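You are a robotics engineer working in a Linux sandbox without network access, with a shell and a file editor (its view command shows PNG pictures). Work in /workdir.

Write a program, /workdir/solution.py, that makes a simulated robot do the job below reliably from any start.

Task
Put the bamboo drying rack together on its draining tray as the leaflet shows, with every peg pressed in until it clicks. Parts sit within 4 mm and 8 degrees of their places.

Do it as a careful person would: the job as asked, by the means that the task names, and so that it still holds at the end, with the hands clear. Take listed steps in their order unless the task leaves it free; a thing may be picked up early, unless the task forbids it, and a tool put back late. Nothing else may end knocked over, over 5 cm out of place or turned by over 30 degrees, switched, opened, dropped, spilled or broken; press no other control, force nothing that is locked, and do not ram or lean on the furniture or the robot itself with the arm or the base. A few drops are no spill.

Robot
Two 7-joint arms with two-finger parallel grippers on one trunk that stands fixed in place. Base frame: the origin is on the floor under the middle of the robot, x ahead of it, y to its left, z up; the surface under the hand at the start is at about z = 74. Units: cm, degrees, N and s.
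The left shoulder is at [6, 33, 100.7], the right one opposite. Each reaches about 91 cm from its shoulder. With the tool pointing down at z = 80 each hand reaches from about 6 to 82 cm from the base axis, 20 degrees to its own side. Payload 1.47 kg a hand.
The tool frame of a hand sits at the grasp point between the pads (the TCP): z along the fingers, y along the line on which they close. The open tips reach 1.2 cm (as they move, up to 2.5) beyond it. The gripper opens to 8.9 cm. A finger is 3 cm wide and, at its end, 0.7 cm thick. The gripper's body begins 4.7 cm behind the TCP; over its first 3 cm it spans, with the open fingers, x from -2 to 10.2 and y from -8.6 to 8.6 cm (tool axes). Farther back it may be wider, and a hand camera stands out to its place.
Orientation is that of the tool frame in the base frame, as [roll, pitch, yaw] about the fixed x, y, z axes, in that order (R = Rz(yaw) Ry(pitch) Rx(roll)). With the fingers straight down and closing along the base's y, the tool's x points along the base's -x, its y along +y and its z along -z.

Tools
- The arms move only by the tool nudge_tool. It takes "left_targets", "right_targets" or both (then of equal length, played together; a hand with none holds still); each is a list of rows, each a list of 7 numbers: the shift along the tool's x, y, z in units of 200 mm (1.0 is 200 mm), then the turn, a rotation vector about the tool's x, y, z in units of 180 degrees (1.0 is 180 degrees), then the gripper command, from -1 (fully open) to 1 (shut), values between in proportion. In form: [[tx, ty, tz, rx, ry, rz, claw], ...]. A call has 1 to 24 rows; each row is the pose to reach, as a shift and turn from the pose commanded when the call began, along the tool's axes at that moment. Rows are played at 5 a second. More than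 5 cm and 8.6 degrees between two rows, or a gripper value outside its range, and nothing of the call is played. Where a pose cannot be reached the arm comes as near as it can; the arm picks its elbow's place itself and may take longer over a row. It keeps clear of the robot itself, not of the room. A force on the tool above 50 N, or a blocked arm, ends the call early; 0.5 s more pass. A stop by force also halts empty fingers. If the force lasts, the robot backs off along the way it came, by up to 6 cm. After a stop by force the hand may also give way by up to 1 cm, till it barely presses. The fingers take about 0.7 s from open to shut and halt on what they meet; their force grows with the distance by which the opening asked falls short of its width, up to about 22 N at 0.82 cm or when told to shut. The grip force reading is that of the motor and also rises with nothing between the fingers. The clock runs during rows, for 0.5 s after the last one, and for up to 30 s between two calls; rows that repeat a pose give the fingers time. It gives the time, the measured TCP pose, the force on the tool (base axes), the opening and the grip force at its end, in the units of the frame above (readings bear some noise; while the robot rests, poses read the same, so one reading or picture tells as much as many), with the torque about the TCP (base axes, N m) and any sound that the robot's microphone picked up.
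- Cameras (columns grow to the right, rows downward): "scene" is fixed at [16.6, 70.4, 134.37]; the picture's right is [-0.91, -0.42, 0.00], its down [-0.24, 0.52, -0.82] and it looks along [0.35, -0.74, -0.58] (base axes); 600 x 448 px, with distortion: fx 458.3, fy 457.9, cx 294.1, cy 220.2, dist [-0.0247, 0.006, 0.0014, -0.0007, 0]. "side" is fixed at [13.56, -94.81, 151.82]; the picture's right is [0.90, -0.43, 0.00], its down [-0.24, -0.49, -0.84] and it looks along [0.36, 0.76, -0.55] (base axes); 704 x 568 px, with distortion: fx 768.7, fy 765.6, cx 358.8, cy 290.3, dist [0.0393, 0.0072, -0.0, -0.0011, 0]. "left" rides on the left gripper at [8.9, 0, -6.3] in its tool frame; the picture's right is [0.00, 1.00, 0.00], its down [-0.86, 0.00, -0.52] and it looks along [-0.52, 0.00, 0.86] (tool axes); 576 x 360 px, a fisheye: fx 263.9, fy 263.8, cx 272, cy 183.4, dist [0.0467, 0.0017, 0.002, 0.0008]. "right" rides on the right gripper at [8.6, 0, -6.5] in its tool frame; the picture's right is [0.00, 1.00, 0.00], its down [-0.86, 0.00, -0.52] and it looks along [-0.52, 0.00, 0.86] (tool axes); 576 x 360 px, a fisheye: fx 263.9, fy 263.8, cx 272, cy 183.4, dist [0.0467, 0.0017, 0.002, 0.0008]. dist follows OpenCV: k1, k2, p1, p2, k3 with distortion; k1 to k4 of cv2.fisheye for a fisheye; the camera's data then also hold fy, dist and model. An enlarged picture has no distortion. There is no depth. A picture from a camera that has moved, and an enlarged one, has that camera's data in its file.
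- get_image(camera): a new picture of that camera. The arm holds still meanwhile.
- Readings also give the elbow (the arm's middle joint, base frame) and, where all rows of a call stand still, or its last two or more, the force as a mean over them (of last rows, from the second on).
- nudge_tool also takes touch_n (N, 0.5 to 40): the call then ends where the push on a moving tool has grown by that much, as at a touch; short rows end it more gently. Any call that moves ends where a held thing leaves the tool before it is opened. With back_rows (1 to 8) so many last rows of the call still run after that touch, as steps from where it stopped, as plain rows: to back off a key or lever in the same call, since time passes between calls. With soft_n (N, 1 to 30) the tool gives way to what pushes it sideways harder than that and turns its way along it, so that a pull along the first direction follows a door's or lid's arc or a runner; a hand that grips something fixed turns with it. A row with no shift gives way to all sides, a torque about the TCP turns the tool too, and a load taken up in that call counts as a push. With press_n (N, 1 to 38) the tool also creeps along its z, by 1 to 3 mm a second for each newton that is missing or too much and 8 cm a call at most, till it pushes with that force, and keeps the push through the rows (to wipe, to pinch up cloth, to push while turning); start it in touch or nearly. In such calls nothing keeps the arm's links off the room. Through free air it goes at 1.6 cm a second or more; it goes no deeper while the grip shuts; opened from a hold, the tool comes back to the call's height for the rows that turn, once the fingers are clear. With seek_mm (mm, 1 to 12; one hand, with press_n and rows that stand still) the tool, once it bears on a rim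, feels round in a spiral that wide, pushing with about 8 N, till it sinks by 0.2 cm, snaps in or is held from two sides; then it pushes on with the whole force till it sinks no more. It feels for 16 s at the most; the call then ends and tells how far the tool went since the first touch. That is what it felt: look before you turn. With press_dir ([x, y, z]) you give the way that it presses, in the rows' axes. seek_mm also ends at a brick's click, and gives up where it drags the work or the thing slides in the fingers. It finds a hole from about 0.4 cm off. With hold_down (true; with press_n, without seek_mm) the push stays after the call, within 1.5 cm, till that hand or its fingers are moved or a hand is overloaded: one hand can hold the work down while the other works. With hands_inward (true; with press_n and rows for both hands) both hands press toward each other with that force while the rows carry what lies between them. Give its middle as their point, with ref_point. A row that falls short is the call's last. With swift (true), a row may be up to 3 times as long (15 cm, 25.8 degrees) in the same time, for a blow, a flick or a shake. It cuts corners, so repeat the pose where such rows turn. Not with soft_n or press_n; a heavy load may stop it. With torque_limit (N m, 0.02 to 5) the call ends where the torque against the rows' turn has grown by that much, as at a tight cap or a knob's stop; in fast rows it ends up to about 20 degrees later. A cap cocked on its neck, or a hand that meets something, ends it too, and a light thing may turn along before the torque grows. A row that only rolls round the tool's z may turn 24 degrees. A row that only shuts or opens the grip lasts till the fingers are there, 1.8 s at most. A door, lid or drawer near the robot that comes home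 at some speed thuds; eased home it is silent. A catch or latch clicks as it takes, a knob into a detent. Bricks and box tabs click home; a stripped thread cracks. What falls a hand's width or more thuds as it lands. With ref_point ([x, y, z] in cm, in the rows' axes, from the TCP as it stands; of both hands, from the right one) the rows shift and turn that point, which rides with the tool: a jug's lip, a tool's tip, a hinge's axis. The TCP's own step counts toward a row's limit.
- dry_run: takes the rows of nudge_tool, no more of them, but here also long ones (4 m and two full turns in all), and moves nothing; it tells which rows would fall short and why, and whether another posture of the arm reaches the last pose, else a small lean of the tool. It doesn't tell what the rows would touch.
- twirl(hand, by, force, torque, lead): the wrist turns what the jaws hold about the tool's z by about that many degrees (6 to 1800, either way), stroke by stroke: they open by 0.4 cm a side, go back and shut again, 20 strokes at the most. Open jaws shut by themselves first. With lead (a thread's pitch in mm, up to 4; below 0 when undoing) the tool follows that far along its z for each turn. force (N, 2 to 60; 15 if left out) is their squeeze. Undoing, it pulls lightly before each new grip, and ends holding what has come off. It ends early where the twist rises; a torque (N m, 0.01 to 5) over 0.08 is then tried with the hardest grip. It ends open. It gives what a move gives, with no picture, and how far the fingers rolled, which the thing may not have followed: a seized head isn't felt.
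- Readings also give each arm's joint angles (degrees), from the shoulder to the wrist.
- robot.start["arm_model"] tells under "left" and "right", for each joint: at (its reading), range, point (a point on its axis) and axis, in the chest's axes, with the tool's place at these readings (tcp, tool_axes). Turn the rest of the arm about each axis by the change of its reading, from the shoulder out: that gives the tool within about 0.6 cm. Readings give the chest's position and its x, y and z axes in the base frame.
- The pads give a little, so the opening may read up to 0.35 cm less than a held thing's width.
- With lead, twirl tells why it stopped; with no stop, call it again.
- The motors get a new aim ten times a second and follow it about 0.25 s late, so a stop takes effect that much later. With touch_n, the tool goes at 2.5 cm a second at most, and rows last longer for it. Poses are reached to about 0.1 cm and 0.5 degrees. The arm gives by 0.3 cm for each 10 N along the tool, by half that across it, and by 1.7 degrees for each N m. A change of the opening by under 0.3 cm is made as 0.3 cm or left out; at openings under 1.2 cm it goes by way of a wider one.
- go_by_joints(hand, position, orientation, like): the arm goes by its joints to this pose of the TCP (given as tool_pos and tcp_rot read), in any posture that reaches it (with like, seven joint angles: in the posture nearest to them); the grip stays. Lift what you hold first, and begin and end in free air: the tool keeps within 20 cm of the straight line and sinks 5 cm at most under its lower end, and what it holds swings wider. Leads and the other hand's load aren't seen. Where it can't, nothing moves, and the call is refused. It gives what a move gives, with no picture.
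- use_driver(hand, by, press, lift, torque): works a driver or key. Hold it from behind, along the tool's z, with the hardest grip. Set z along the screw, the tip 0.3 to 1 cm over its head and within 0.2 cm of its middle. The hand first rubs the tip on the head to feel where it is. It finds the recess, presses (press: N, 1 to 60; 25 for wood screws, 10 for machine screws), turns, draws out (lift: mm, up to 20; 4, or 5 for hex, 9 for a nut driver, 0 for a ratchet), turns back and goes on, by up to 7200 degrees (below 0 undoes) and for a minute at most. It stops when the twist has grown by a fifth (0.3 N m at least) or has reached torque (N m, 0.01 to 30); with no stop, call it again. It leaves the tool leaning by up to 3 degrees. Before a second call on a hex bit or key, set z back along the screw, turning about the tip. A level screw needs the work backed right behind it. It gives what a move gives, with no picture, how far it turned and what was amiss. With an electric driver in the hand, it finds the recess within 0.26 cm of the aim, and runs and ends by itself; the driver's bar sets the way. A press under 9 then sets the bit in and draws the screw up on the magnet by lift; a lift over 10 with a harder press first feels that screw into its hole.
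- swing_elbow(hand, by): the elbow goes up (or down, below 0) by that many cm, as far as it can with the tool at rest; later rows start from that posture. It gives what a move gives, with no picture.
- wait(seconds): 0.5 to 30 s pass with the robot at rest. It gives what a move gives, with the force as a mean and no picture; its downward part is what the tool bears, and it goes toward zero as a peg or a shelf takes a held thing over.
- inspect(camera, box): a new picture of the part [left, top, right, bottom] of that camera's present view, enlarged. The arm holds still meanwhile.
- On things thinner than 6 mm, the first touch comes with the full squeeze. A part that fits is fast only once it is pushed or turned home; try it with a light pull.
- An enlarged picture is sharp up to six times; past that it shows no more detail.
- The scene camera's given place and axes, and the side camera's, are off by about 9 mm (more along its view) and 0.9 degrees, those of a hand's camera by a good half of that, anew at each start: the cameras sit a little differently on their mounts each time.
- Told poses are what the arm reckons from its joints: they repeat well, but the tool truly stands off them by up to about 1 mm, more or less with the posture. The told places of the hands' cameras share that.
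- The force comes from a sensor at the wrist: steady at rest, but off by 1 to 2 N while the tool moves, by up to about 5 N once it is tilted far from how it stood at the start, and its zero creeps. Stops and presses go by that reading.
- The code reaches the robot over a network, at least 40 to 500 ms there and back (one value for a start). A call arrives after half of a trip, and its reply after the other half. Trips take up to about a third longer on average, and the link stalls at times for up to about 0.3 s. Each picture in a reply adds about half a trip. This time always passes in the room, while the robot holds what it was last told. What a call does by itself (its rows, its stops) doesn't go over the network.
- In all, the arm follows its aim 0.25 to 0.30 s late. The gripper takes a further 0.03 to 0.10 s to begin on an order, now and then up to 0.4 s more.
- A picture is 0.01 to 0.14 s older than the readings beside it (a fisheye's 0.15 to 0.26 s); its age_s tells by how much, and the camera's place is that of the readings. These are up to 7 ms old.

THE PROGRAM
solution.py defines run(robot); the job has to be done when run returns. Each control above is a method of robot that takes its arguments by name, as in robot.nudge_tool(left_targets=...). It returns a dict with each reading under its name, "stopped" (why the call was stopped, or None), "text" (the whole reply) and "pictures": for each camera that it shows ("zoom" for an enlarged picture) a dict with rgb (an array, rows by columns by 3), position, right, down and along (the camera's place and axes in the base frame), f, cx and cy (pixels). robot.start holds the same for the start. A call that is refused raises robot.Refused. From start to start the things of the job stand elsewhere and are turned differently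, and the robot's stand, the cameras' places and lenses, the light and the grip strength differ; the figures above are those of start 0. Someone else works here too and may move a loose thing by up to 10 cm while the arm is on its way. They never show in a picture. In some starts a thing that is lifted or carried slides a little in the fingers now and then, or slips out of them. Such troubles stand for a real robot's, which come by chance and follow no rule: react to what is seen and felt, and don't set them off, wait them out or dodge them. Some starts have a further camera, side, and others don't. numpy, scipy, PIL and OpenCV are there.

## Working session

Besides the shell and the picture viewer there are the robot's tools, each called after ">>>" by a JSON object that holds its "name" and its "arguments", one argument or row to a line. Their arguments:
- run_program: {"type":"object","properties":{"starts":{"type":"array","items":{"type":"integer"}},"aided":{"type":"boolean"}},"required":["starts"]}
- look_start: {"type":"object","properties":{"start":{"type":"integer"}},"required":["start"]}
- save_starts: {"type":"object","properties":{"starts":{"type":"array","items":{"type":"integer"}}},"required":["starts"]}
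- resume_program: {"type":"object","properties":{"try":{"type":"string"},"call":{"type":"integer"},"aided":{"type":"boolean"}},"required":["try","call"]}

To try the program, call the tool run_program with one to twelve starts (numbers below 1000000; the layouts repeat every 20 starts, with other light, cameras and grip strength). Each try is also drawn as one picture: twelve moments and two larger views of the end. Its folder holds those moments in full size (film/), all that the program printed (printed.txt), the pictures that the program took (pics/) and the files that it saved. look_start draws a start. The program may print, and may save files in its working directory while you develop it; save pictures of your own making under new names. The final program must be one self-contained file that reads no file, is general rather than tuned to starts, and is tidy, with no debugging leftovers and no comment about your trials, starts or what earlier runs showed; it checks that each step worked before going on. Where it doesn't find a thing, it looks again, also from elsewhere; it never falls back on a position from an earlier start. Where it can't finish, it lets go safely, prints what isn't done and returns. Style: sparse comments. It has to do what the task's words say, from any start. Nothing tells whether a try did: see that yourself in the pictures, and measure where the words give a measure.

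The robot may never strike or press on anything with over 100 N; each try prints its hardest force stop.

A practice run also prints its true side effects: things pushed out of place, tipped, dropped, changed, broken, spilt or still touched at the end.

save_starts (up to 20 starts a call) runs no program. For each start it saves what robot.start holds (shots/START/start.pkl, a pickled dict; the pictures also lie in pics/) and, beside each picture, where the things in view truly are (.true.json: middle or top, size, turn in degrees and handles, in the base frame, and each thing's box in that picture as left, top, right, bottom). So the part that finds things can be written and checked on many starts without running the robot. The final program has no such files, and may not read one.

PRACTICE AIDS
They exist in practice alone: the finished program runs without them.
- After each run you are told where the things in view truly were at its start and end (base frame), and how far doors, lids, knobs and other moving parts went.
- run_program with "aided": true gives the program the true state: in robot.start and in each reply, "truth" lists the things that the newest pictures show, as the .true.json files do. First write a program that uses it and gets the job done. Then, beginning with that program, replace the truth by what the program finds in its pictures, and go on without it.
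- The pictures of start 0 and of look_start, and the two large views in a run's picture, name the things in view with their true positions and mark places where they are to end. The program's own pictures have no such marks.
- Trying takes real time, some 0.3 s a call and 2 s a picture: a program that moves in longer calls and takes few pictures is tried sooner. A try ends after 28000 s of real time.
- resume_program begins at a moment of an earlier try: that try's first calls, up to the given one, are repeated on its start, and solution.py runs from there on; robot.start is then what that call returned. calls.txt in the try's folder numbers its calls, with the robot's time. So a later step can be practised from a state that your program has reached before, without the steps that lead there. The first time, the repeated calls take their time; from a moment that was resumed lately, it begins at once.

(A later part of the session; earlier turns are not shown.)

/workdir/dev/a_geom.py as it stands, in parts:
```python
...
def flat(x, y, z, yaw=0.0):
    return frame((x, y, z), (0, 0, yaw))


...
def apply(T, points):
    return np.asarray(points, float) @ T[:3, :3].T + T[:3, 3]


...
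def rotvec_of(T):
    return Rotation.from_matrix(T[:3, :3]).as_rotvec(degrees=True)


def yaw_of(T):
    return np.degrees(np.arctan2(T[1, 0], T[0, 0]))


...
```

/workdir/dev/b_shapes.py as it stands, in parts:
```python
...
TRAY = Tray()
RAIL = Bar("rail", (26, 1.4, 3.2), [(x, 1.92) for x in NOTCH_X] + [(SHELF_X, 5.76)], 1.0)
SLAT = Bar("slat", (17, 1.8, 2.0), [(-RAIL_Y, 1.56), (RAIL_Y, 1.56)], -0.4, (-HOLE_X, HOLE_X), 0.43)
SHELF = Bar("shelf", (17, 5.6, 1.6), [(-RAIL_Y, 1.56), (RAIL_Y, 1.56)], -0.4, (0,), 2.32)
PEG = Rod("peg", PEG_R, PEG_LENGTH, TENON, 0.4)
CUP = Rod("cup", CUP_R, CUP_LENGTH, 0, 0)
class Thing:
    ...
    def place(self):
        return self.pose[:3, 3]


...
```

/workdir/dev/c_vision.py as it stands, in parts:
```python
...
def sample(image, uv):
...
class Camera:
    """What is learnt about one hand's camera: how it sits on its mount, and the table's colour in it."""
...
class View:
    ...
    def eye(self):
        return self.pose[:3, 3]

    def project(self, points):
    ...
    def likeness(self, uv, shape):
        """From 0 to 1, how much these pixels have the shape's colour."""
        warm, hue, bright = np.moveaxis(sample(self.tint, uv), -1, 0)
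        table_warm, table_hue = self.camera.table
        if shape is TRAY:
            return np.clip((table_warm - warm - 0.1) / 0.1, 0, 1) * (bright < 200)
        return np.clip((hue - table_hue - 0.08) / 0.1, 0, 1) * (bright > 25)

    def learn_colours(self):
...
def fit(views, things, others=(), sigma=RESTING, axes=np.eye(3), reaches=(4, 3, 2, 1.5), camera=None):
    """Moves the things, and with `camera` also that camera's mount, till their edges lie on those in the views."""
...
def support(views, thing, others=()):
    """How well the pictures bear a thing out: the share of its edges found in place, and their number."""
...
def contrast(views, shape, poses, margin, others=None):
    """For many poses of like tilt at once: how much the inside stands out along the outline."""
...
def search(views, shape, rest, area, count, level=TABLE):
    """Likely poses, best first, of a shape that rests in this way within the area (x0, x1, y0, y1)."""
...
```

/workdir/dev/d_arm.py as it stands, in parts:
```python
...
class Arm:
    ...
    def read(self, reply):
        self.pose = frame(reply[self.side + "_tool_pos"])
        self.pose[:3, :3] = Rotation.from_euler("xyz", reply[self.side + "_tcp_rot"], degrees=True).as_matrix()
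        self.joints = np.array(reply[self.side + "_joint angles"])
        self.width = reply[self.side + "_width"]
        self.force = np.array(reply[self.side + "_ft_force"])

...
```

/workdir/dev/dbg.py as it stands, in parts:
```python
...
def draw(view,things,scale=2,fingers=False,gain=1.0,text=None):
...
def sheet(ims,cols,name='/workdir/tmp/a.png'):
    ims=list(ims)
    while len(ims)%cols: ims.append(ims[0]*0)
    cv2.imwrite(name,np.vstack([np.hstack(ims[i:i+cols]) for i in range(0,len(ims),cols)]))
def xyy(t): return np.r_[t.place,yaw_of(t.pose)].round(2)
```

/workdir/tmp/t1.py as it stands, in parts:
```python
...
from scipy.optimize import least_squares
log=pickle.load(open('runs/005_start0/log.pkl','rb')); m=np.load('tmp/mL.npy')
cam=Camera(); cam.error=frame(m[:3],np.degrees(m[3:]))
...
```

>>> {"name": "run_program", "arguments": {
  "starts": [0,1,3,13]
}}

```text
start 0: the program ran to its end; ended at 53 s after 22 calls; force stops 0; side effects: none; picture: runs/007_start0/film.png
truly, at the start (base frame, cm): notched rail middle [38.6, -1.6, 75.6], turned -85.0 degrees; notched rail middle [45.3, 3.5, 75.6], turned -81.0 degrees; drilled slat middle [40.7, 29.5, 75.0], turned -1.0 degrees; drilled slat middle [46.4, 28.0, 75.0], turned -3.0 degrees; drilled slat middle [52.5, 25.6, 75.0], turned 4.0 degrees; drilled slat middle [57.8, 26.6, 75.0], turned 2.0 degrees; cup shelf middle [69.3, 24.1, 74.8], turned -84.0 degrees; chopstick cup middle [76.6, -10.1, 79.0], turned -35.0 degrees; bamboo peg middle [49.9, -25.7, 79.1], turned -81.0 degrees; bamboo peg middle [50.6, -30.2, 79.1], turned -81.0 degrees; bamboo peg middle [54.3, -25.0, 79.1], turned -81.0 degrees; bamboo peg middle [55.0, -29.5, 79.1], turned -81.0 degrees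; bamboo peg middle [58.6, -24.3, 79.1], turned -81.0 degrees; bamboo peg middle [59.3, -28.7, 79.1], turned -81.0 degrees; bamboo peg middle [62.9, -23.6, 79.1], turned -81.0 degrees; bamboo peg middle [63.7, -28.0, 79.1], turned -81.0 degrees
truly, at the end (base frame, cm): notched rail middle [38.6, -1.6, 75.6], turned -85.0 degrees; notched rail middle [45.3, 3.5, 75.6], turned -81.0 degrees; drilled slat middle [40.7, 29.5, 75.0], turned -1.0 degrees; drilled slat middle [46.4, 28.0, 75.0], turned -3.0 degrees; drilled slat middle [52.5, 25.6, 75.0], turned 4.0 degrees; drilled slat middle [57.8, 26.6, 75.0], turned 2.0 degrees; cup shelf middle [69.3, 24.1, 74.8], turned -84.0 degrees; chopstick cup middle [76.6, -10.1, 79.0], turned -35.0 degrees; bamboo peg middle [49.9, -25.7, 79.1], turned -81.0 degrees; bamboo peg middle [50.6, -30.2, 79.1], turned -81.0 degrees; bamboo peg middle [54.3, -25.0, 79.1], turned -81.0 degrees; bamboo peg middle [55.0, -29.5, 79.1], turned -81.0 degrees; bamboo peg middle [58.6, -24.3, 79.1], turned -81.0 degrees; bamboo peg middle [59.3, -28.7, 79.1], turned -81.0 degrees; bamboo peg middle [62.9, -23.6, 79.1], turned -81.0 degrees; bamboo peg middle [63.7, -28.0, 79.1], turned -81.0 degrees
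before [  78.9  -33.9  -45.4  120.7  -23.6   85.  -139. ]
parked [ -13.8  -28.7   -1.4  128.4   -0.8   80.2 -104.8] [ 38.   -42.02 106.12]
before [  38.9  -16.9  -14.2  116.5   -4.1   80.  -154. ]
parked [ 10.  -30.9 -19.5 128.4 -10.1  81.1 -95.1] [ 38.    41.98 105.98]
True
left [  27.7   12.4  -17.    96.6   23.    82.9 -156.2] [  13.1 -139.1]
tray [58.8941331   1.05922095 74.68301604] 90.23870755742526 (np.float32(0.9994852), 220)
True
left [ 36.8   6.1 -17.6 106.5  13.7  62.3 -72.4] [ 16.5 -62.7]
True
left [ 38.6  -1.6 -15.4 128.   -4.2  29.4  12.3] [25.2  9.3]
True
left [ 29.3  -5.8 -13.3 121.3  -6.2  55.8  99.6] [22.4 94.9]
parked [ -14.   -28.6   -1.3  128.6   -0.5   80.1 -105.3]
True
right [   6.1   11.4    7.4   97.8   18.6   80.9 -152.9] [ 13.5 138.9]
tray [60.25513558  1.53524478 73.43003857] 90.21654859931698 (np.float32(1.0), 220)
True
right [ 17.4  10.5   5.3 101.1  10.   62.1 -67.4] [14.5 60.6]
True
right [ 23.8   3.2   1.5 122.5  -5.9  30.1  15.7] [ 22.9 -11.5]
True
right [ 19.7  -1.7  -1.8 117.3  -5.3  55.8 100.9] [ 20.6 -97. ]
parked [ 31.1 -36.4 -34.2 127.4 -19.6  84.5 -85.6]

start 1: the program ran to its end; ended at 49 s after 22 calls; force stops 0; side effects: none; picture: runs/007_start1/film.png
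truly, at the start (base frame, cm): notched rail middle [35.1, -1.4, 75.6], turned -90.0 degrees; notched rail middle [41.0, -0.1, 75.6], turned -83.0 degrees; drilled slat middle [37.0, 26.7, 75.0], turned 1.0 degrees; drilled slat middle [41.6, 23.3, 75.0], turned 1.0 degrees; drilled slat middle [45.4, 31.1, 75.0], turned -3.0 degrees; drilled slat middle [52.3, 26.7, 75.0], turned -6.0 degrees; cup shelf middle [64.6, 27.4, 74.8], turned 42.0 degrees; chopstick cup middle [68.7, -4.5, 79.0], turned -94.0 degrees; bamboo peg middle [50.1, -17.0, 79.1], turned -120.0 degrees; bamboo peg middle [47.8, -20.9, 79.1], turned -120.0 degrees; bamboo peg middle [53.9, -19.3, 79.1], turned -120.0 degrees; bamboo peg middle [51.6, -23.2, 79.1], turned -120.0 degrees; bamboo peg middle [57.7, -21.5, 79.1], turned -120.0 degrees; bamboo peg middle [55.4, -25.4, 79.1], turned -120.0 degrees; bamboo peg middle [61.5, -23.7, 79.1], turned -120.0 degrees; bamboo peg middle [59.2, -27.6, 79.1], turned -120.0 degrees
truly, at the end (base frame, cm): notched rail middle [35.1, -1.4, 75.6], turned -90.0 degrees; notched rail middle [41.0, -0.1, 75.6], turned -83.0 degrees; drilled slat middle [37.0, 26.7, 75.0], turned 1.0 degrees; drilled slat middle [41.6, 23.3, 75.0], turned 1.0 degrees; drilled slat middle [45.4, 31.1, 75.0], turned -3.0 degrees; drilled slat middle [52.3, 26.7, 75.0], turned -6.0 degrees; cup shelf middle [64.6, 27.4, 74.8], turned 42.0 degrees; chopstick cup middle [68.7, -4.5, 79.0], turned -94.0 degrees; bamboo peg middle [50.1, -17.0, 79.1], turned -120.0 degrees; bamboo peg middle [47.8, -20.9, 79.1], turned -120.0 degrees; bamboo peg middle [53.9, -19.3, 79.1], turned -120.0 degrees; bamboo peg middle [51.6, -23.2, 79.1], turned -120.0 degrees; bamboo peg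 middle [57.7, -21.5, 79.1], turned -120.0 degrees; bamboo peg middle [55.4, -25.4, 79.1], turned -120.0 degrees; bamboo peg middle [61.5, -23.7, 79.1], turned -120.0 degrees; bamboo peg middle [59.2, -27.6, 79.1], turned -120.0 degrees
before [ 110.9  -42.7  -88.3  103.   -43.3   81.6 -148.9]
parked [ -13.9  -28.8   -1.4  128.7   -0.7   80.  -105. ] [ 37.98 -41.96 105.93]
before [  38.9  -17.1  -14.5  118.    -4.3   78.6 -154.1]
parked [ 10.1 -30.7 -19.7 128.1 -10.   81.4 -95.5] [ 37.97  42.02 106.02]
True
left [  28.    12.2  -17.    97.    22.9   82.7 -155.7] [  13.3 -138.7]
tray [55.25086606  1.42559884 74.64955556] 89.92991558269061 (np.float32(1.0), 208)
True
left [ 35.9  -0.7 -14.5 114.7  11.3  59.9 -69.5] [ 19.6 -61.1]
True
left [ 30.7  -7.4  -6.1 134.7  -6.6  28.4  15.5] [28.3 10.8]
True
left [ 20.6 -12.4  -4.1 128.5  -6.1  55.2 100. ] [25.5 95.2]
parked [ -13.8  -28.6   -1.4  128.4   -0.7   80.2 -105.1]
True
right [   6.1   11.8    7.3   97.    18.4   81.5 -152.7] [ 13.2 138.9]
tray [56.28751767  1.14386793 73.69022751] 89.71240009580119 (np.float32(0.9923362), 214)
True
right [ 15.7   2.7   8.2 110.7  10.7  59.7 -66.7] [18. 59.]
True
right [ 15.4  -3.6  11.4 130.5  -6.   29.1  17.6] [ 26.3 -13.3]
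True
right [  5.6  -9.4  12.7 125.4  -2.5  55.1 100. ] [ 24.1 -98.1]
parked [ 21.8 -33.5 -28.  128.  -15.1  82.5 -90.3]

start 3: the program ran to its end; ended at 56 s after 23 calls; force stops 0; side effects: none; picture: runs/007_start3/film.png
truly, at the start (base frame, cm): notched rail middle [39.0, 2.2, 75.6], turned -96.0 degrees; notched rail middle [45.4, -1.6, 75.6], turned -82.0 degrees; drilled slat middle [39.2, 30.8, 75.0], turned 0.0 degrees; drilled slat middle [44.5, 28.3, 75.0], turned 13.0 degrees; drilled slat middle [50.2, 27.7, 75.0], turned 2.0 degrees; drilled slat middle [61.7, 28.6, 75.0], turned -16.0 degrees; cup shelf middle [70.9, 26.4, 74.8], turned -3.0 degrees; chopstick cup middle [71.3, -25.3, 79.0], turned 33.0 degrees; bamboo peg middle [47.3, -19.6, 79.1], turned -93.0 degrees; bamboo peg middle [47.1, -24.1, 79.1], turned -93.0 degrees; bamboo peg middle [51.7, -19.9, 79.1], turned -93.0 degrees; bamboo peg middle [51.5, -24.3, 79.1], turned -93.0 degrees; bamboo peg middle [56.1, -20.1, 79.1], turned -93.0 degrees; bamboo peg middle [55.9, -24.6, 79.1], turned -93.0 degrees; bamboo peg middle [60.5, -20.3, 79.1], turned -93.0 degrees; bamboo peg middle [60.3, -24.8, 79.1], turned -93.0 degrees
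truly, at the end (base frame, cm): notched rail middle [39.0, 2.2, 75.6], turned -96.0 degrees; notched rail middle [45.4, -1.6, 75.6], turned -82.0 degrees; drilled slat middle [39.2, 30.8, 75.0], turned 0.0 degrees; drilled slat middle [44.5, 28.3, 75.0], turned 13.0 degrees; drilled slat middle [50.2, 27.7, 75.0], turned 2.0 degrees; drilled slat middle [61.7, 28.6, 75.0], turned -16.0 degrees; cup shelf middle [70.9, 26.4, 74.8], turned -3.0 degrees; chopstick cup middle [71.3, -25.3, 79.0], turned 33.0 degrees; bamboo peg middle [47.3, -19.6, 79.1], turned -93.0 degrees; bamboo peg middle [47.1, -24.1, 79.1], turned -93.0 degrees; bamboo peg middle [51.7, -19.9, 79.1], turned -93.0 degrees; bamboo peg middle [51.5, -24.3, 79.1], turned -93.0 degrees; bamboo peg middle [56.1, -20.1, 79.1], turned -93.0 degrees; bamboo peg middle [55.9, -24.6, 79.1], turned -93.0 degrees; bamboo peg middle [60.5, -20.3, 79.1], turned -93.0 degrees; bamboo peg middle [60.3, -24.8, 79.1], turned -93.0 degrees
before [-41.1 -14.2  -3.2 127.2  -0.8  67.  136.1]
parked [ 14.2 -31.7 -22.7 128.2 -11.8  81.6 -93.6] [ 38.01 -42.   106.06]
before [  47.7   -8.4  -18.9  119.2   -2.9   68.8 -149.9]
parked [ 16.3 -32.3 -24.3 128.3 -12.6  81.6 -93. ] [ 38.02  41.97 105.98]
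True
left [  34.2   13.   -24.2   96.7   24.3   83.3 -156.6] [  13.3 -138.6]
tray [59.81300991  1.38536269 74.14027067] 89.83950502076331 (np.float32(1.0), 220)
True
left [ 43.6   8.2 -25.7 104.6  15.6  62.8 -73.9] [ 15.8 -63. ]
True
left [ 47.8   0.6 -25.3 125.9  -2.7  29.5  10.7] [24.3  8.7]
True
left [ 39.2  -4.3 -24.2 119.7  -6.3  55.5  98.6] [21.6 93.9]
parked [ -13.9  -28.7   -1.4  128.5   -0.6   80.1 -105.2]
True
right [  32.3   12.4  -21.7   97.    23.6   82.8 -156.4] [ 13.4 138.9]
tray [59.1716947   0.80798734 73.74997187] 90.00883152958671 (np.float32(1.0), 220)
True
right [ 42.8   8.6 -22.2 104.   14.8  62.4 -71. ] [15.6 60.9]
True
right [ 47.4   1.1 -22.4 125.3  -4.4  29.7  14.4] [ 24.1 -11.3]
True
right [ 39.4  -4.6 -21.4 120.1  -6.9  55.7 101.6] [ 21.8 -96.5]
parked [ -13.8  -28.4   -1.4  128.3   -0.8   80.3 -105. ]

start 13: the program ran to its end; ended at 55 s after 23 calls; force stops 0; side effects: none; picture: runs/007_start13/film.png
truly, at the start (base frame, cm): notched rail middle [44.8, -3.8, 75.6], turned -93.0 degrees; notched rail middle [52.9, -2.6, 75.6], turned -90.0 degrees; drilled slat middle [44.0, 20.7, 75.0], turned -6.0 degrees; drilled slat middle [49.1, 20.6, 75.0], turned 0.0 degrees; drilled slat middle [78.3, 13.7, 75.0], turned -3.0 degrees; drilled slat middle [59.6, 27.7, 75.0], turned -142.0 degrees; cup shelf middle [70.9, 29.2, 74.8], turned 0.0 degrees; chopstick cup middle [73.4, -19.0, 79.0], turned 25.0 degrees; bamboo peg middle [46.8, -21.3, 79.1], turned -95.0 degrees; bamboo peg middle [46.4, -25.8, 79.1], turned -95.0 degrees; bamboo peg middle [51.2, -21.7, 79.1], turned -95.0 degrees; bamboo peg middle [50.8, -26.2, 79.1], turned -95.0 degrees; bamboo peg middle [55.6, -22.1, 79.1], turned -95.0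 degrees; bamboo peg middle [55.2, -26.6, 79.1], turned -95.0 degrees; bamboo peg middle [60.0, -22.5, 79.1], turned -95.0 degrees; bamboo peg middle [59.6, -27.0, 79.1], turned -95.0 degrees
truly, at the end (base frame, cm): notched rail middle [44.8, -3.8, 75.6], turned -93.0 degrees; notched rail middle [52.9, -2.6, 75.6], turned -90.0 degrees; drilled slat middle [44.0, 20.7, 75.0], turned -6.0 degrees; drilled slat middle [49.1, 20.6, 75.0], turned 0.0 degrees; drilled slat middle [78.3, 13.7, 75.0], turned -3.0 degrees; drilled slat middle [59.6, 27.7, 75.0], turned -142.0 degrees; cup shelf middle [70.9, 29.2, 74.8], turned 0.0 degrees; chopstick cup middle [73.4, -19.0, 79.0], turned 25.0 degrees; bamboo peg middle [46.8, -21.3, 79.1], turned -95.0 degrees; bamboo peg middle [46.4, -25.8, 79.1], turned -95.0 degrees; bamboo peg middle [51.2, -21.7, 79.1], turned -95.0 degrees; bamboo peg middle [50.8, -26.2, 79.1], turned -95.0 degrees; bamboo peg middle [55.6, -22.1, 79.1], turned -95.0 degrees; bamboo peg middle [55.2, -26.6, 79.1], turned -95.0 degrees; bamboo peg middle [60.0, -22.5, 79.1], turned -95.0 degrees; bamboo peg middle [59.6, -27.0, 79.1], turned -95.0 degrees
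before [ -83.6   33.8  104.1  107.5  -32.9   83.  -152.2]
parked [ -14.2  -28.7   -1.1  128.6   -0.7   80.  -105.2] [ 37.99 -42.01 105.97]
before [  31.6   -6.4   -2.9  119.2   -0.2   67.1 -151.3]
parked [  3.5 -29.7 -14.8 128.2  -7.2  80.7 -98.4] [ 38.06  42.   106.02]
True
left [  21.7   11.3   -9.9   97.8   21.3   82.  -155. ] [  13.5 -139. ]
tray [64.8508742   1.58192619 73.56820641] 89.65350755640063 (np.float32(0.99045825), 155)
True
left [ 30.   17.4 -14.4  92.   15.8  66.5 -75. ] [ 11.4 -65. ]
True
left [ 41.5   9.7 -21.8 115.3   5.2  31.6   2.7] [19.8  6.4]
True
left [ 48.5   6.5 -37.4 109.3   1.1  56.4  91.5] [17.4 92.2]
parked [ -14.1  -28.7   -1.2  128.6   -0.6   80.2 -105.2]
True
right [   5.7   11.5    7.7   97.5   18.7   81.2 -152.8] [ 13.4 138.9]
tray [65.79868074  1.05072135 73.17998359] 89.59618207322285 (np.float32(1.0), 154)
True
right [ 18.3  20.3   2.   87.6  10.   65.9 -69.1] [10.  62.9]
True
right [ 30.5  12.2  -8.5 111.3  -0.4  32.3   9. ] [18.2 -8.8]
True
right [ 33.4   8.8 -19.2 105.1  -1.3  58.1  95.5] [ 15.9 -94.6]
parked [ -14.2  -28.6   -1.3  128.5   -0.5   80.1 -105.3]
```

```bash
cd /workdir; export OMP_NUM_THREADS=1 OPENBLAS_NUM_THREADS=1; cat >> dev/dbg.py <<'E'
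def truth(s):
    out={}
    for f in glob.glob(f'/workdir/shots/{s%20}/pics/*.true.json'):
        for t in json.load(open(f))['things']: out[(t['name'],tuple(t['centre']))]=t
    res=[]
    for t in out.values():
        sh={'notched rail':RAIL,'drilled slat':SLAT,'cup shelf':SHELF,'chopstick cup':CUP,'bamboo peg':PEG}.get(t['name'])
        if sh is None: continue
        z={RAIL:75.6,SLAT:75,SHELF:74.8,CUP:79,PEG:79.15}[sh]
        res.append(Thing(sh,flat(*t['centre'][:2],z,t['yaw']+(90 if sh in (SLAT,SHELF) else 0))))
    return res
def load_survey(path):
    log=pickle.load(open(path,'rb'))['log']; out={}
    for side in ('left','right'):
        cam=Camera(); V=[View(p,cam,T,w) for sd,T,p,w in log if sd==side]; cam.table=V[0].learn_colours(); out[side]=V
    return out
def err(T): return np.r_[T[:3,3],rotvec_of(T)].round(2)
E
cat > tmp/t4.py <<'E'
exec(open('dev/dbg.py').read())
for d in sorted(glob.glob('runs/00[67]_start*')):
    S=load_survey(d+'/log.pkl'); print(d)
    for side,V in S.items():
        t0=time.time()
        cam=V[0].camera
        F=search(V[:1],TRAY,np.eye(4),(45,82,-18,18),1)
        t=Thing(TRAY,F[0]); 
        fit(V[:1],[t],sigma=np.array([1,1,1,2,2,5]),reaches=(8,6,4,3,2))
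        x,y=t.place[:2]; t.pose=flat(x,y,74,yaw_of(t.pose))
        fit(V[:1],[t],camera=cam,reaches=(10,8,6,4,3))
        for k in (2,3,4):
            fit(V[:k],[t],camera=cam,reaches=(12,9,6,4,3,2))
        fit(V,[t],camera=cam,reaches=(2,1.5,1.5))
        print('  ',side,xyy(t),err(cam.error),[round(float(support([v],t)[0]),2) for v in V],max(abs(err(v.slack)).max() for v in V),round(time.time()-t0,1))
E
python tmp/t4.py; python -c "
import numpy as np; print(np.load('/workdir/tmp/mL.npy'))"
```

```text
runs/006_start15
   left [55.21  6.15 74.   89.85] [ 0.07  0.34  0.46 -0.26  0.16 -0.11] [1.0, 1.0, 1.0, 1.0] 0.01 0.5
   right [55.36  6.32 73.99 89.73] [ 0.42  0.06 -0.4  -0.    0.28  0.11] [1.0, 1.0, 1.0, 0.91] 0.02 0.4
runs/006_start3
   left [60.03  1.2  74.   90.06] [-0.18 -0.35  0.2  -0.58 -0.05 -0.21] [1.0, 1.0, 1.0, 0.99] 0.01 0.4
   right [59.95  1.17 73.99 90.1 ] [ 0.18  0.47  0.15 -0.11  0.71  0.13] [1.0, 0.99, 1.0, 1.0] 0.02 0.4
runs/006_start4
   left [69.99  6.25 74.01 89.93] [-0.3  -0.75  1.37  0.33 -0.58 -0.58] [1.0, 1.0, 1.0, 1.0] 0.02 0.4
   right [70.08  6.14 73.99 89.91] [ 0.48  0.23  0.42  0.36  0.41 -0.26] [1.0, 1.0, 1.0, 1.0] 0.01 0.4
runs/006_start8
   left [69.9   1.33 74.   89.97] [-0.1  -0.12  0.39  0.15 -0.14  0.06] [0.99, 1.0, 1.0, 0.98] 0.01 0.4
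   right [69.95  1.38 73.99 90.13] [-0.16 -0.08 -0.36  0.5   0.2  -0.35] [1.0, 1.0, 1.0, 0.99] 0.05 0.4
runs/007_start0
   left [59.99  1.22 74.   89.98] [ 0.1   0.96  0.97  0.06 -0.29  0.12] [1.0, 1.0, 1.0, 1.0] 0.01 0.4
   right [60.04  1.18 74.   90.06] [-0.22  0.1  -0.69  0.15 -0.1   0.21] [1.0, 1.0, 1.0, 1.0] 0.01 0.4
runs/007_start1
   left [54.95  1.27 73.99 89.52] [-0.23  0.02  0.55  0.71  0.48  0.23] [1.0, 1.0, 1.0, 1.0] 0.02 0.4
   right [55.06  1.25 73.99 89.65] [-0.24 -0.99 -0.62  0.17 -0.05  0.17] [0.99, 0.99, 0.99, 0.97] 0.02 0.4
runs/007_start13
   left [65.23  1.15 73.99 89.97] [-0.45 -0.04 -0.11 -0.37 -0.29 -0.48] [1.0, 0.97, 0.99, 1.0] 0.02 0.4
   right [65.25  1.18 73.98 89.82] [ 0.1  -0.21 -0.92  0.15 -0.01 -0.07] [1.0, 1.0, 1.0, 0.98] 0.02 0.4
runs/007_start3
   left [59.99  1.21 74.   90.05] [-0.19 -0.31  0.24 -0.51 -0.04 -0.18] [1.0, 1.0, 1.0, 1.0] 0.01 0.5
   right [59.92  1.17 74.   90.1 ] [ 0.12  0.5   0.13 -0.11  0.75  0.11] [1.0, 1.0, 1.0, 1.0] 0.01 0.4
[ 9.47144923e-02  8.86140661e-01  9.58287047e-01 -5.57634216e-04
 -6.57521686e-03  3.54854858e-03]
```

```bash
cd /workdir; export OMP_NUM_THREADS=1 OPENBLAS_NUM_THREADS=1; cat >> dev/dbg.py <<'E'
def calibrated(path):
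    S=load_survey(path)
    for side,V in S.items():
        cam=V[0].camera
        t=Thing(TRAY,search(V[:1],TRAY,np.eye(4),(45,82,-18,18),1)[0]); 
        fit(V[:1],[t],sigma=np.array([1,1,1,2,2,5]),reaches=(8,6,4,3,2))
        x,y=t.place[:2]; t.pose=flat(x,y,74,yaw_of(t.pose))
        for k in (1,2,3,4): fit(V[:k],[t],camera=cam,reaches=(12,9,6,4,3,2))
        fit(V,[t],camera=cam,reaches=(2,1.5,1.5))
    return S,t
def nearest(tr,t):
    c=[x for x in tr if x.shape is t.shape]
    if not c: return None
    b=min(c,key=lambda x:np.linalg.norm(x.place-t.place))
    per=t.shape.period
    return np.r_[t.place-b.place,0 if t.shape.round else (yaw_of(t.pose)-yaw_of(b.pose)+per/2)%per-per/2].round(2)
E
cat > tmp/t5.py <<'E'
exec(open('dev/dbg.py').read())
for d in sys.argv[1:]:
    S,tray=calibrated(d+'/log.pkl'); print(d); tr=truth(int(d.split('start')[1]))
    for shape,n,side,area,level in ((RAIL,2,'left',(25,85,-35,35),74),(SLAT,4,'left',(25,88,-5,45),74),(SHELF,1,'left',(25,88,-5,45),74),(CUP,1,'right',(25,88,-45,5),74),(PEG,8,'right',(25,88,-45,0),74.9)):
        V=S[side]; t0=time.time()
        F=search(V,shape,shape.rests[0],area,n+3,level); t1=time.time()
        print(' ',shape.name,len(F),round(t1-t0,1))
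        for f in F:
            t=Thing(shape,f); c=contrast(V,shape,f[None],.35)[0]
            fit(V,[t]); s=support(V,t)
            print('     ',xyy(t),round(c,2),round(float(s[0]),2),s[1],nearest(tr,t))
E
python tmp/t5.py runs/007_start0 runs/007_start13
```

```text
runs/007_start0
  rail 5 4.3
      [ 45.22   3.49  75.6  -80.66] 0.76 0.93 539 [-0.08 -0.01 -0.    0.34]
      [ 38.43  -1.66  75.6  -85.48] 0.71 0.95 454 [-0.17 -0.06 -0.   -0.48]
      [ 45.94  -0.85  75.61 -80.65] 0.6 0.67 514 [ 0.64 -4.35  0.01  0.35]
      [45.35  2.72 75.61 99.4 ] 0.58 0.67 528 [   0.05   -0.78    0.01 -179.6 ]
      [44.63  7.07 75.61 99.41] 0.57 0.65 560 [  -0.67    3.57    0.01 -179.59]
  slat 7 3.1
      [40.57 29.54 75.   89.42] 0.92 1.0 379 [-0.13  0.04  0.    0.42]
      [52.41 25.55 75.01 94.4 ] 0.9 1.0 376 [-0.09 -0.05  0.01  0.4 ]
      [46.32 27.94 75.   86.47] 0.89 1.0 366 [-0.08 -0.06  0.   -0.53]
      [40.59 31.89 75.   89.43] 0.52 0.61 361 [-0.11  2.39 -0.    0.43]
      [52.57 23.49 75.   94.38] 0.5 0.61 386 [ 0.07 -2.11  0.    0.38]
      [46.45 30.06 75.   86.47] 0.47 0.58 346 [ 0.05  2.06 -0.   -0.53]
      [45.4   0.9  75.01 99.37] 0.47 0.37 386 [ -7.1  -24.7    0.01   5.37]
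  shelf 1 2.4
      [69.23 24.09 74.81  6.11] 0.9 1.0 563 [-0.07 -0.01  0.01  0.11]
  cup 4 7.4
      [ 76.55 -10.24  79.01   0.  ] 0.86 1.0 230 [-0.05 -0.14  0.01  0.  ]
      [ 61.87 -42.03  79.     0.  ] 0.24 0.36 79 [-14.73 -31.93  -0.     0.  ]
      [ 64.81 -44.47  79.    -0.  ] 0.23 0.43 42 [-11.79 -34.37  -0.     0.  ]
      [ 63.21 -39.18  79.    -0.  ] 0.2 0.37 88 [-13.39 -29.08  -0.     0.  ]
  peg 11 0.4
      [ 50.52 -30.32  79.15   0.09] 0.84 0.8 190 [-0.08 -0.12 -0.    0.  ]
      [ 59.36 -28.85  79.15   0.07] 0.83 0.74 183 [ 0.06 -0.15  0.    0.  ]
      [ 58.61 -24.37  79.15   0.45] 0.82 0.73 199 [ 0.01 -0.07  0.    0.  ]
      [ 62.92 -23.66  79.16  -0.01] 0.79 0.86 244 [ 0.02 -0.06  0.01  0.  ]
      [ 54.9  -29.58  79.16  -0.12] 0.79 0.78 244 [-0.1  -0.08  0.01  0.  ]
      [ 49.89 -25.82  79.15  -0.69] 0.79 0.87 183 [-0.01 -0.12  0.    0.  ]
      [ 63.71 -28.12  79.16  -0.11] 0.77 0.66 183 [ 0.01 -0.12  0.01  0.  ]
      [ 54.25 -25.12  79.16   1.87] 0.71 0.78 160 [-0.05 -0.12  0.01  0.  ]
      [ 65.64 -43.92  79.15  -0.  ] 0.43 0.43 90 [  1.94 -15.92   0.     0.  ]
      [ 63.31 -43.42  79.15   0.03] 0.31 0.45 117 [  4.01 -14.72   0.     0.  ]
      [ 62.8  -41.92  79.15   0.02] 0.3 0.49 111 [  3.5  -13.22  -0.     0.  ]
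runs/007_start13
  rail 5 8.5
      [ 53.    -2.69  75.61 -90.11] 0.83 0.95 518 [ 0.1  -0.09  0.01 -0.11]
      [ 44.95  -3.94  75.62 -93.45] 0.72 0.82 464 [ 0.15 -0.14  0.02 -0.45]
      [53.01 -3.44 75.62 89.93] 0.7 0.67 505 [  0.11  -0.84   0.02 179.93]
      [ 53.    -7.08  75.61 -90.08] 0.66 0.7 488 [ 0.1  -4.48  0.01 -0.08]
      [53.01  0.93 75.61 89.99] 0.64 0.67 532 [  0.11   3.53   0.01 179.99]
  slat 7 8.5
      [78.42 13.64 75.   87.4 ] 0.9 1.0 432 [ 0.12 -0.06  0.    0.4 ]
      [ 59.8   27.66  74.98 127.64] 0.87 1.0 353 [ 0.2  -0.04 -0.02 -0.36]
      [49.18 20.53 75.   89.76] 0.86 0.91 420 [ 0.08 -0.07 -0.   -0.24]
      [44.11 20.63 75.   83.93] 0.84 0.97 412 [ 0.11 -0.07 -0.   -0.07]
      [52.85 -3.7  75.01 90.49] 0.51 0.4 385 [  3.75 -24.3    0.01   0.49]
      [52.81  2.13 75.01 90.38] 0.51 0.38 411 [  3.71 -18.47   0.01   0.38]
      [78.49 15.2  75.01 87.4 ] 0.48 0.58 432 [0.19 1.5  0.01 0.4 ]
  shelf 2 5.9
      [71.06 29.13 74.79 90.2 ] 0.91 1.0 503 [ 0.16 -0.07 -0.01  0.2 ]
      [46.12 20.6  74.81 88.  ] 0.23 0.24 561 [-24.78  -8.6    0.01  -2.  ]
  cup 2 10.4
      [ 73.51 -19.2   79.     0.  ] 0.91 0.95 208 [ 0.11 -0.2  -0.    0.  ]
      [ 67.23 -42.28  79.    -0.  ] 0.22 0.35 64 [ -6.17 -23.28  -0.     0.  ]
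  peg 11 0.4
      [ 46.94 -21.51  79.15   0.06] 0.84 0.75 171 [ 0.14 -0.21  0.    0.  ]
      [ 60.09 -22.62  79.15   0.28] 0.83 0.81 183 [ 0.09 -0.12  0.    0.  ]
      [ 51.36 -21.99  79.15  -0.11] 0.82 0.7 244 [ 0.16 -0.29  0.    0.  ]
      [ 50.61 -26.14  79.15  -0.67] 0.79 0.55 183 [-0.19  0.06  0.    0.  ]
      [ 55.74 -22.43  79.15  -0.52] 0.79 0.56 180 [ 0.14 -0.33 -0.    0.  ]
      [ 59.58 -27.09  79.15  -0.17] 0.75 0.64 121 [-0.02 -0.09  0.    0.  ]
      [ 46.53 -25.81  79.15  -0.11] 0.72 0.46 157 [ 0.13 -0.01  0.    0.  ]
      [ 55.36 -26.67  79.15  -0.71] 0.68 0.51 143 [ 0.16 -0.07  0.    0.  ]
      [ 70.95 -44.11  79.15   0.02] 0.37 0.43 96 [ 11.35 -17.11  -0.     0.  ]
      [ 67.99 -44.05  79.15   0.02] 0.34 0.45 96 [  8.39 -17.05  -0.     0.  ]
      [ 67.99 -42.41  79.15   0.01] 0.33 0.45 102 [  8.39 -15.41  -0.     0.  ]
```

```bash
cd /workdir; export OMP_NUM_THREADS=1 OPENBLAS_NUM_THREADS=1; cat > tmp/t6.py <<'E'
exec(open('dev/dbg.py').read())
S,tray=calibrated('runs/007_start0/log.pkl'); tr=truth(0)
V=S['left']
t=[x for x in tr if x.shape is SLAT and abs(x.place[0]-57.8)<.2][0]
for v in V:
    uv=v.project(apply(t.pose,SLAT.core)); print(v.likeness(uv,SLAT).round(1),sample(v.clear,uv).round(1))
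V=S['right']
pegs=[x for x in tr if x.shape is PEG]
fit(V,pegs,tr)
ims=[]
for v in V:
    uv=v.project(np.mean([p.place for p in pegs],0)); 
    im=draw(v,pegs,scale=4); 
    x0=int(np.clip(uv[0]*4-300,0,576*4-600)); y0=int(np.clip(uv[1]*4-300,0,360*4-600))
    ims.append(im[y0:y0+600,x0:x0+600])
for p in pegs: print(nearest(truth(0),p),support(V,p,pegs))
sheet(ims,2)
E
python tmp/t6.py
```

```text
[1. 1. 1. 0. 1. 0. 1. 0. 1.] [0.  1.  1.  1.  1.  1.  1.  0.  0.2]
[1. 1. 1. 1. 1. 1. 1. 1. 1.] [1. 1. 1. 1. 1. 1. 1. 1. 1.]
[1.  1.  0.7 1.  0.8 1.  0.7 1.  1. ] [1. 1. 1. 1. 1. 1. 1. 1. 1.]
[0.8 0.8 0.9 0.6 0.7 0.6 0.8 0.8 0.8] [1. 0. 1. 1. 1. 1. 1. 1. 1.]
[-0.01 -0.12  0.    0.  ] (np.float32(0.865457), 183)
[-0.08 -0.12 -0.    0.  ] (np.float32(0.79656434), 189)
[-0.05 -0.12  0.01  0.  ] (np.float32(0.78111136), 160)
[-0.11 -0.08  0.01  0.  ] (np.float32(0.79064983), 231)
[ 0.01 -0.07 -0.    0.  ] (np.float32(0.73232603), 199)
[ 0.06 -0.15  0.    0.  ] (np.float32(0.7836257), 171)
[ 0.02 -0.06  0.01  0.  ] (np.float32(0.87287486), 244)
[ 0.01 -0.12  0.01  0.  ] (np.float32(0.73170733), 164)
```

View /workdir/tmp/a.png

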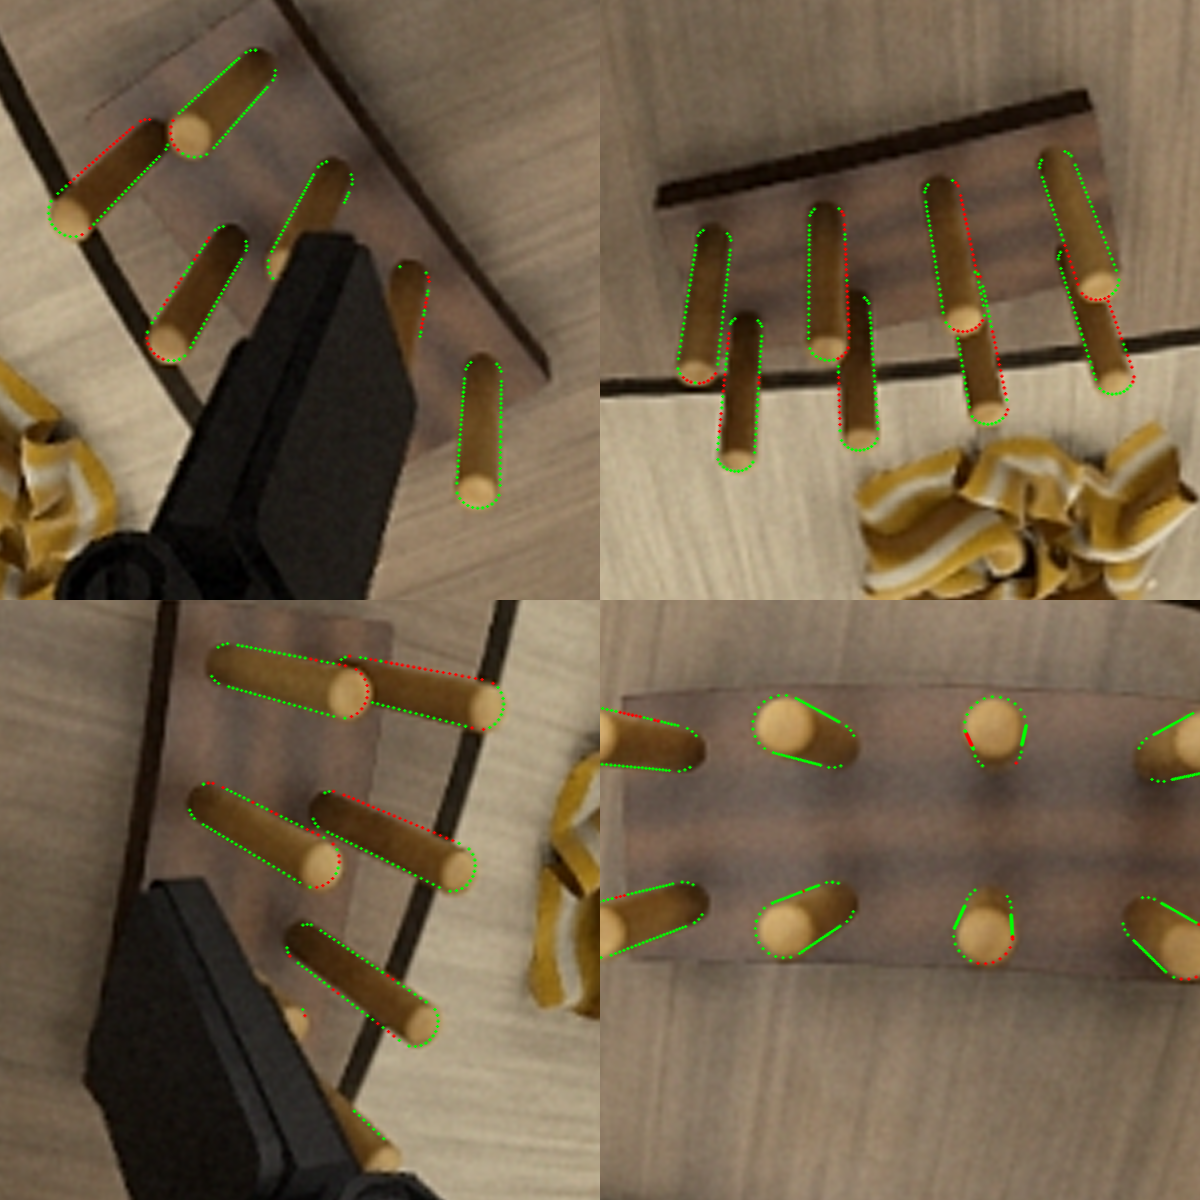

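```bash
cd /workdir; export OMP_NUM_THREADS=1 OPENBLAS_NUM_THREADS=1; cat > tmp/t7.py <<'E'
exec(open('dev/dbg.py').read())
log=pickle.load(open('runs/005_start0/log.pkl','rb'))
ims=[]
for i in range(33,len(log)):
    s,p,R,pic,w=log[i]; print(i,s,np.round(p,2),w,pic['rgb'].shape,round(pic['f']))
    im=pic['rgb'][:,:,::-1]; im=cv2.resize(im,(320,320 if im.shape[0]>400 else 200)); o=np.zeros((320,320,3),np.uint8); o[:im.shape[0]]=im
    cv2.putText(o,str(i),(5,20),0,.7,(255,255,0),2); ims.append(o)
sheet(ims,5)
E
python tmp/t7.py
```

```text
33 right [ 59.79 -26.97  93.37] 8.87 (360, 576, 3) 264
34 right [ 59.79 -26.97  93.37] 8.87 (576, 576, 3) 621
35 right [ 55.13 -23.93  93.14] 8.87 (360, 576, 3) 264
36 right [ 55.13 -23.93  93.14] 8.87 (576, 576, 3) 621
37 right [ 57.52 -26.06  93.66] 8.87 (360, 576, 3) 264
38 right [ 57.52 -26.06  93.66] 8.87 (576, 576, 3) 621
39 right [ 71.49 -11.75  94.06] 8.87 (360, 576, 3) 264
40 right [ 71.49 -11.75  94.06] 8.87 (576, 576, 3) 788
41 right [ 49.92 -25.62  92.07] 3.08 (360, 576, 3) 264
42 right [ 49.85 -25.73  83.34] 3.08 (360, 576, 3) 264
43 right [ 49.85 -25.73  83.37] 1.27 (360, 576, 3) 264
44 right [ 49.9  -25.68  90.1 ] 1.27 (360, 576, 3) 264
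45 right [ 49.9  -25.68  90.1 ] 1.27 (576, 576, 3) 601
46 right [ 49.9  -25.68  90.1 ] 1.27 (568, 704, 3) 769
47 right [ 49.9  -25.68  90.1 ] 1.27 (570, 704, 3) 2730
```

View /workdir/tmp/a.png

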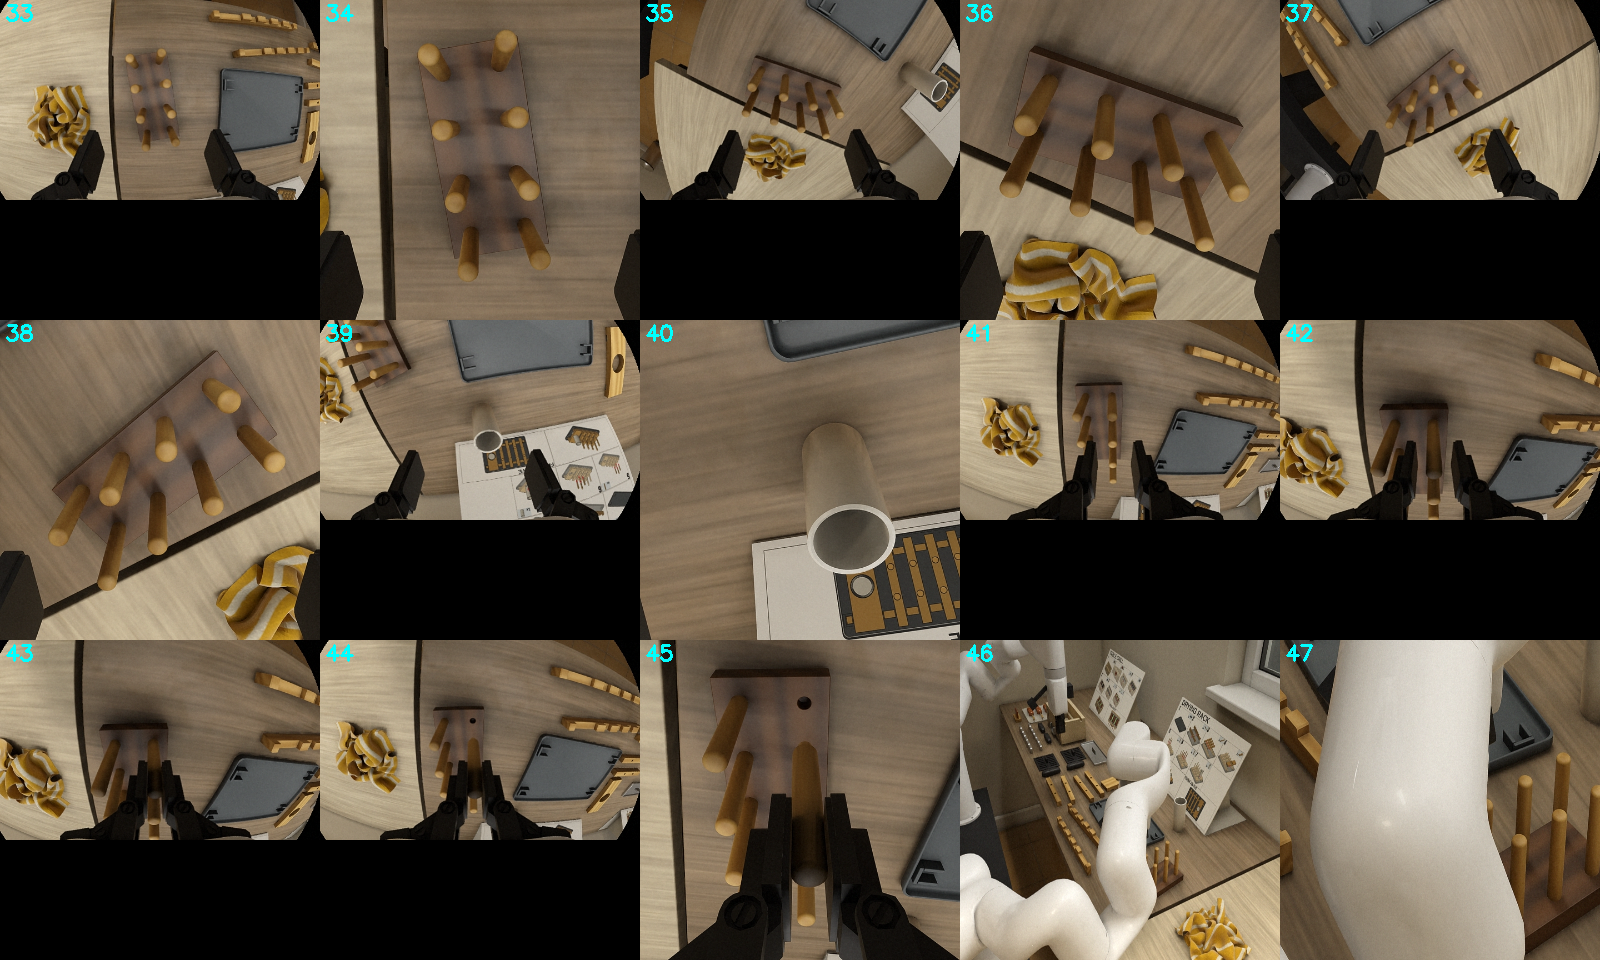

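```bash
cd /workdir; export OMP_NUM_THREADS=1 OPENBLAS_NUM_THREADS=1; cat > tmp/t8.py <<'E'
exec(open('dev/dbg.py').read())
log=pickle.load(open('runs/005_start0/log.pkl','rb'))
def crop(i,x,y,w,h,s,g=1.3): return cv2.resize(np.clip(log[i][3]['rgb'][y:y+h,x:x+w,::-1]*g,0,255).astype(np.uint8),None,fx=s,fy=s,interpolation=cv2.INTER_CUBIC)
sheet([crop(45,250,90,100,150,5,1.6),crop(47,470,180,200,300,2.5),crop(36,350,150,200,300,2.5)],3)
E
python tmp/t8.py
```

```text
(no output)
```

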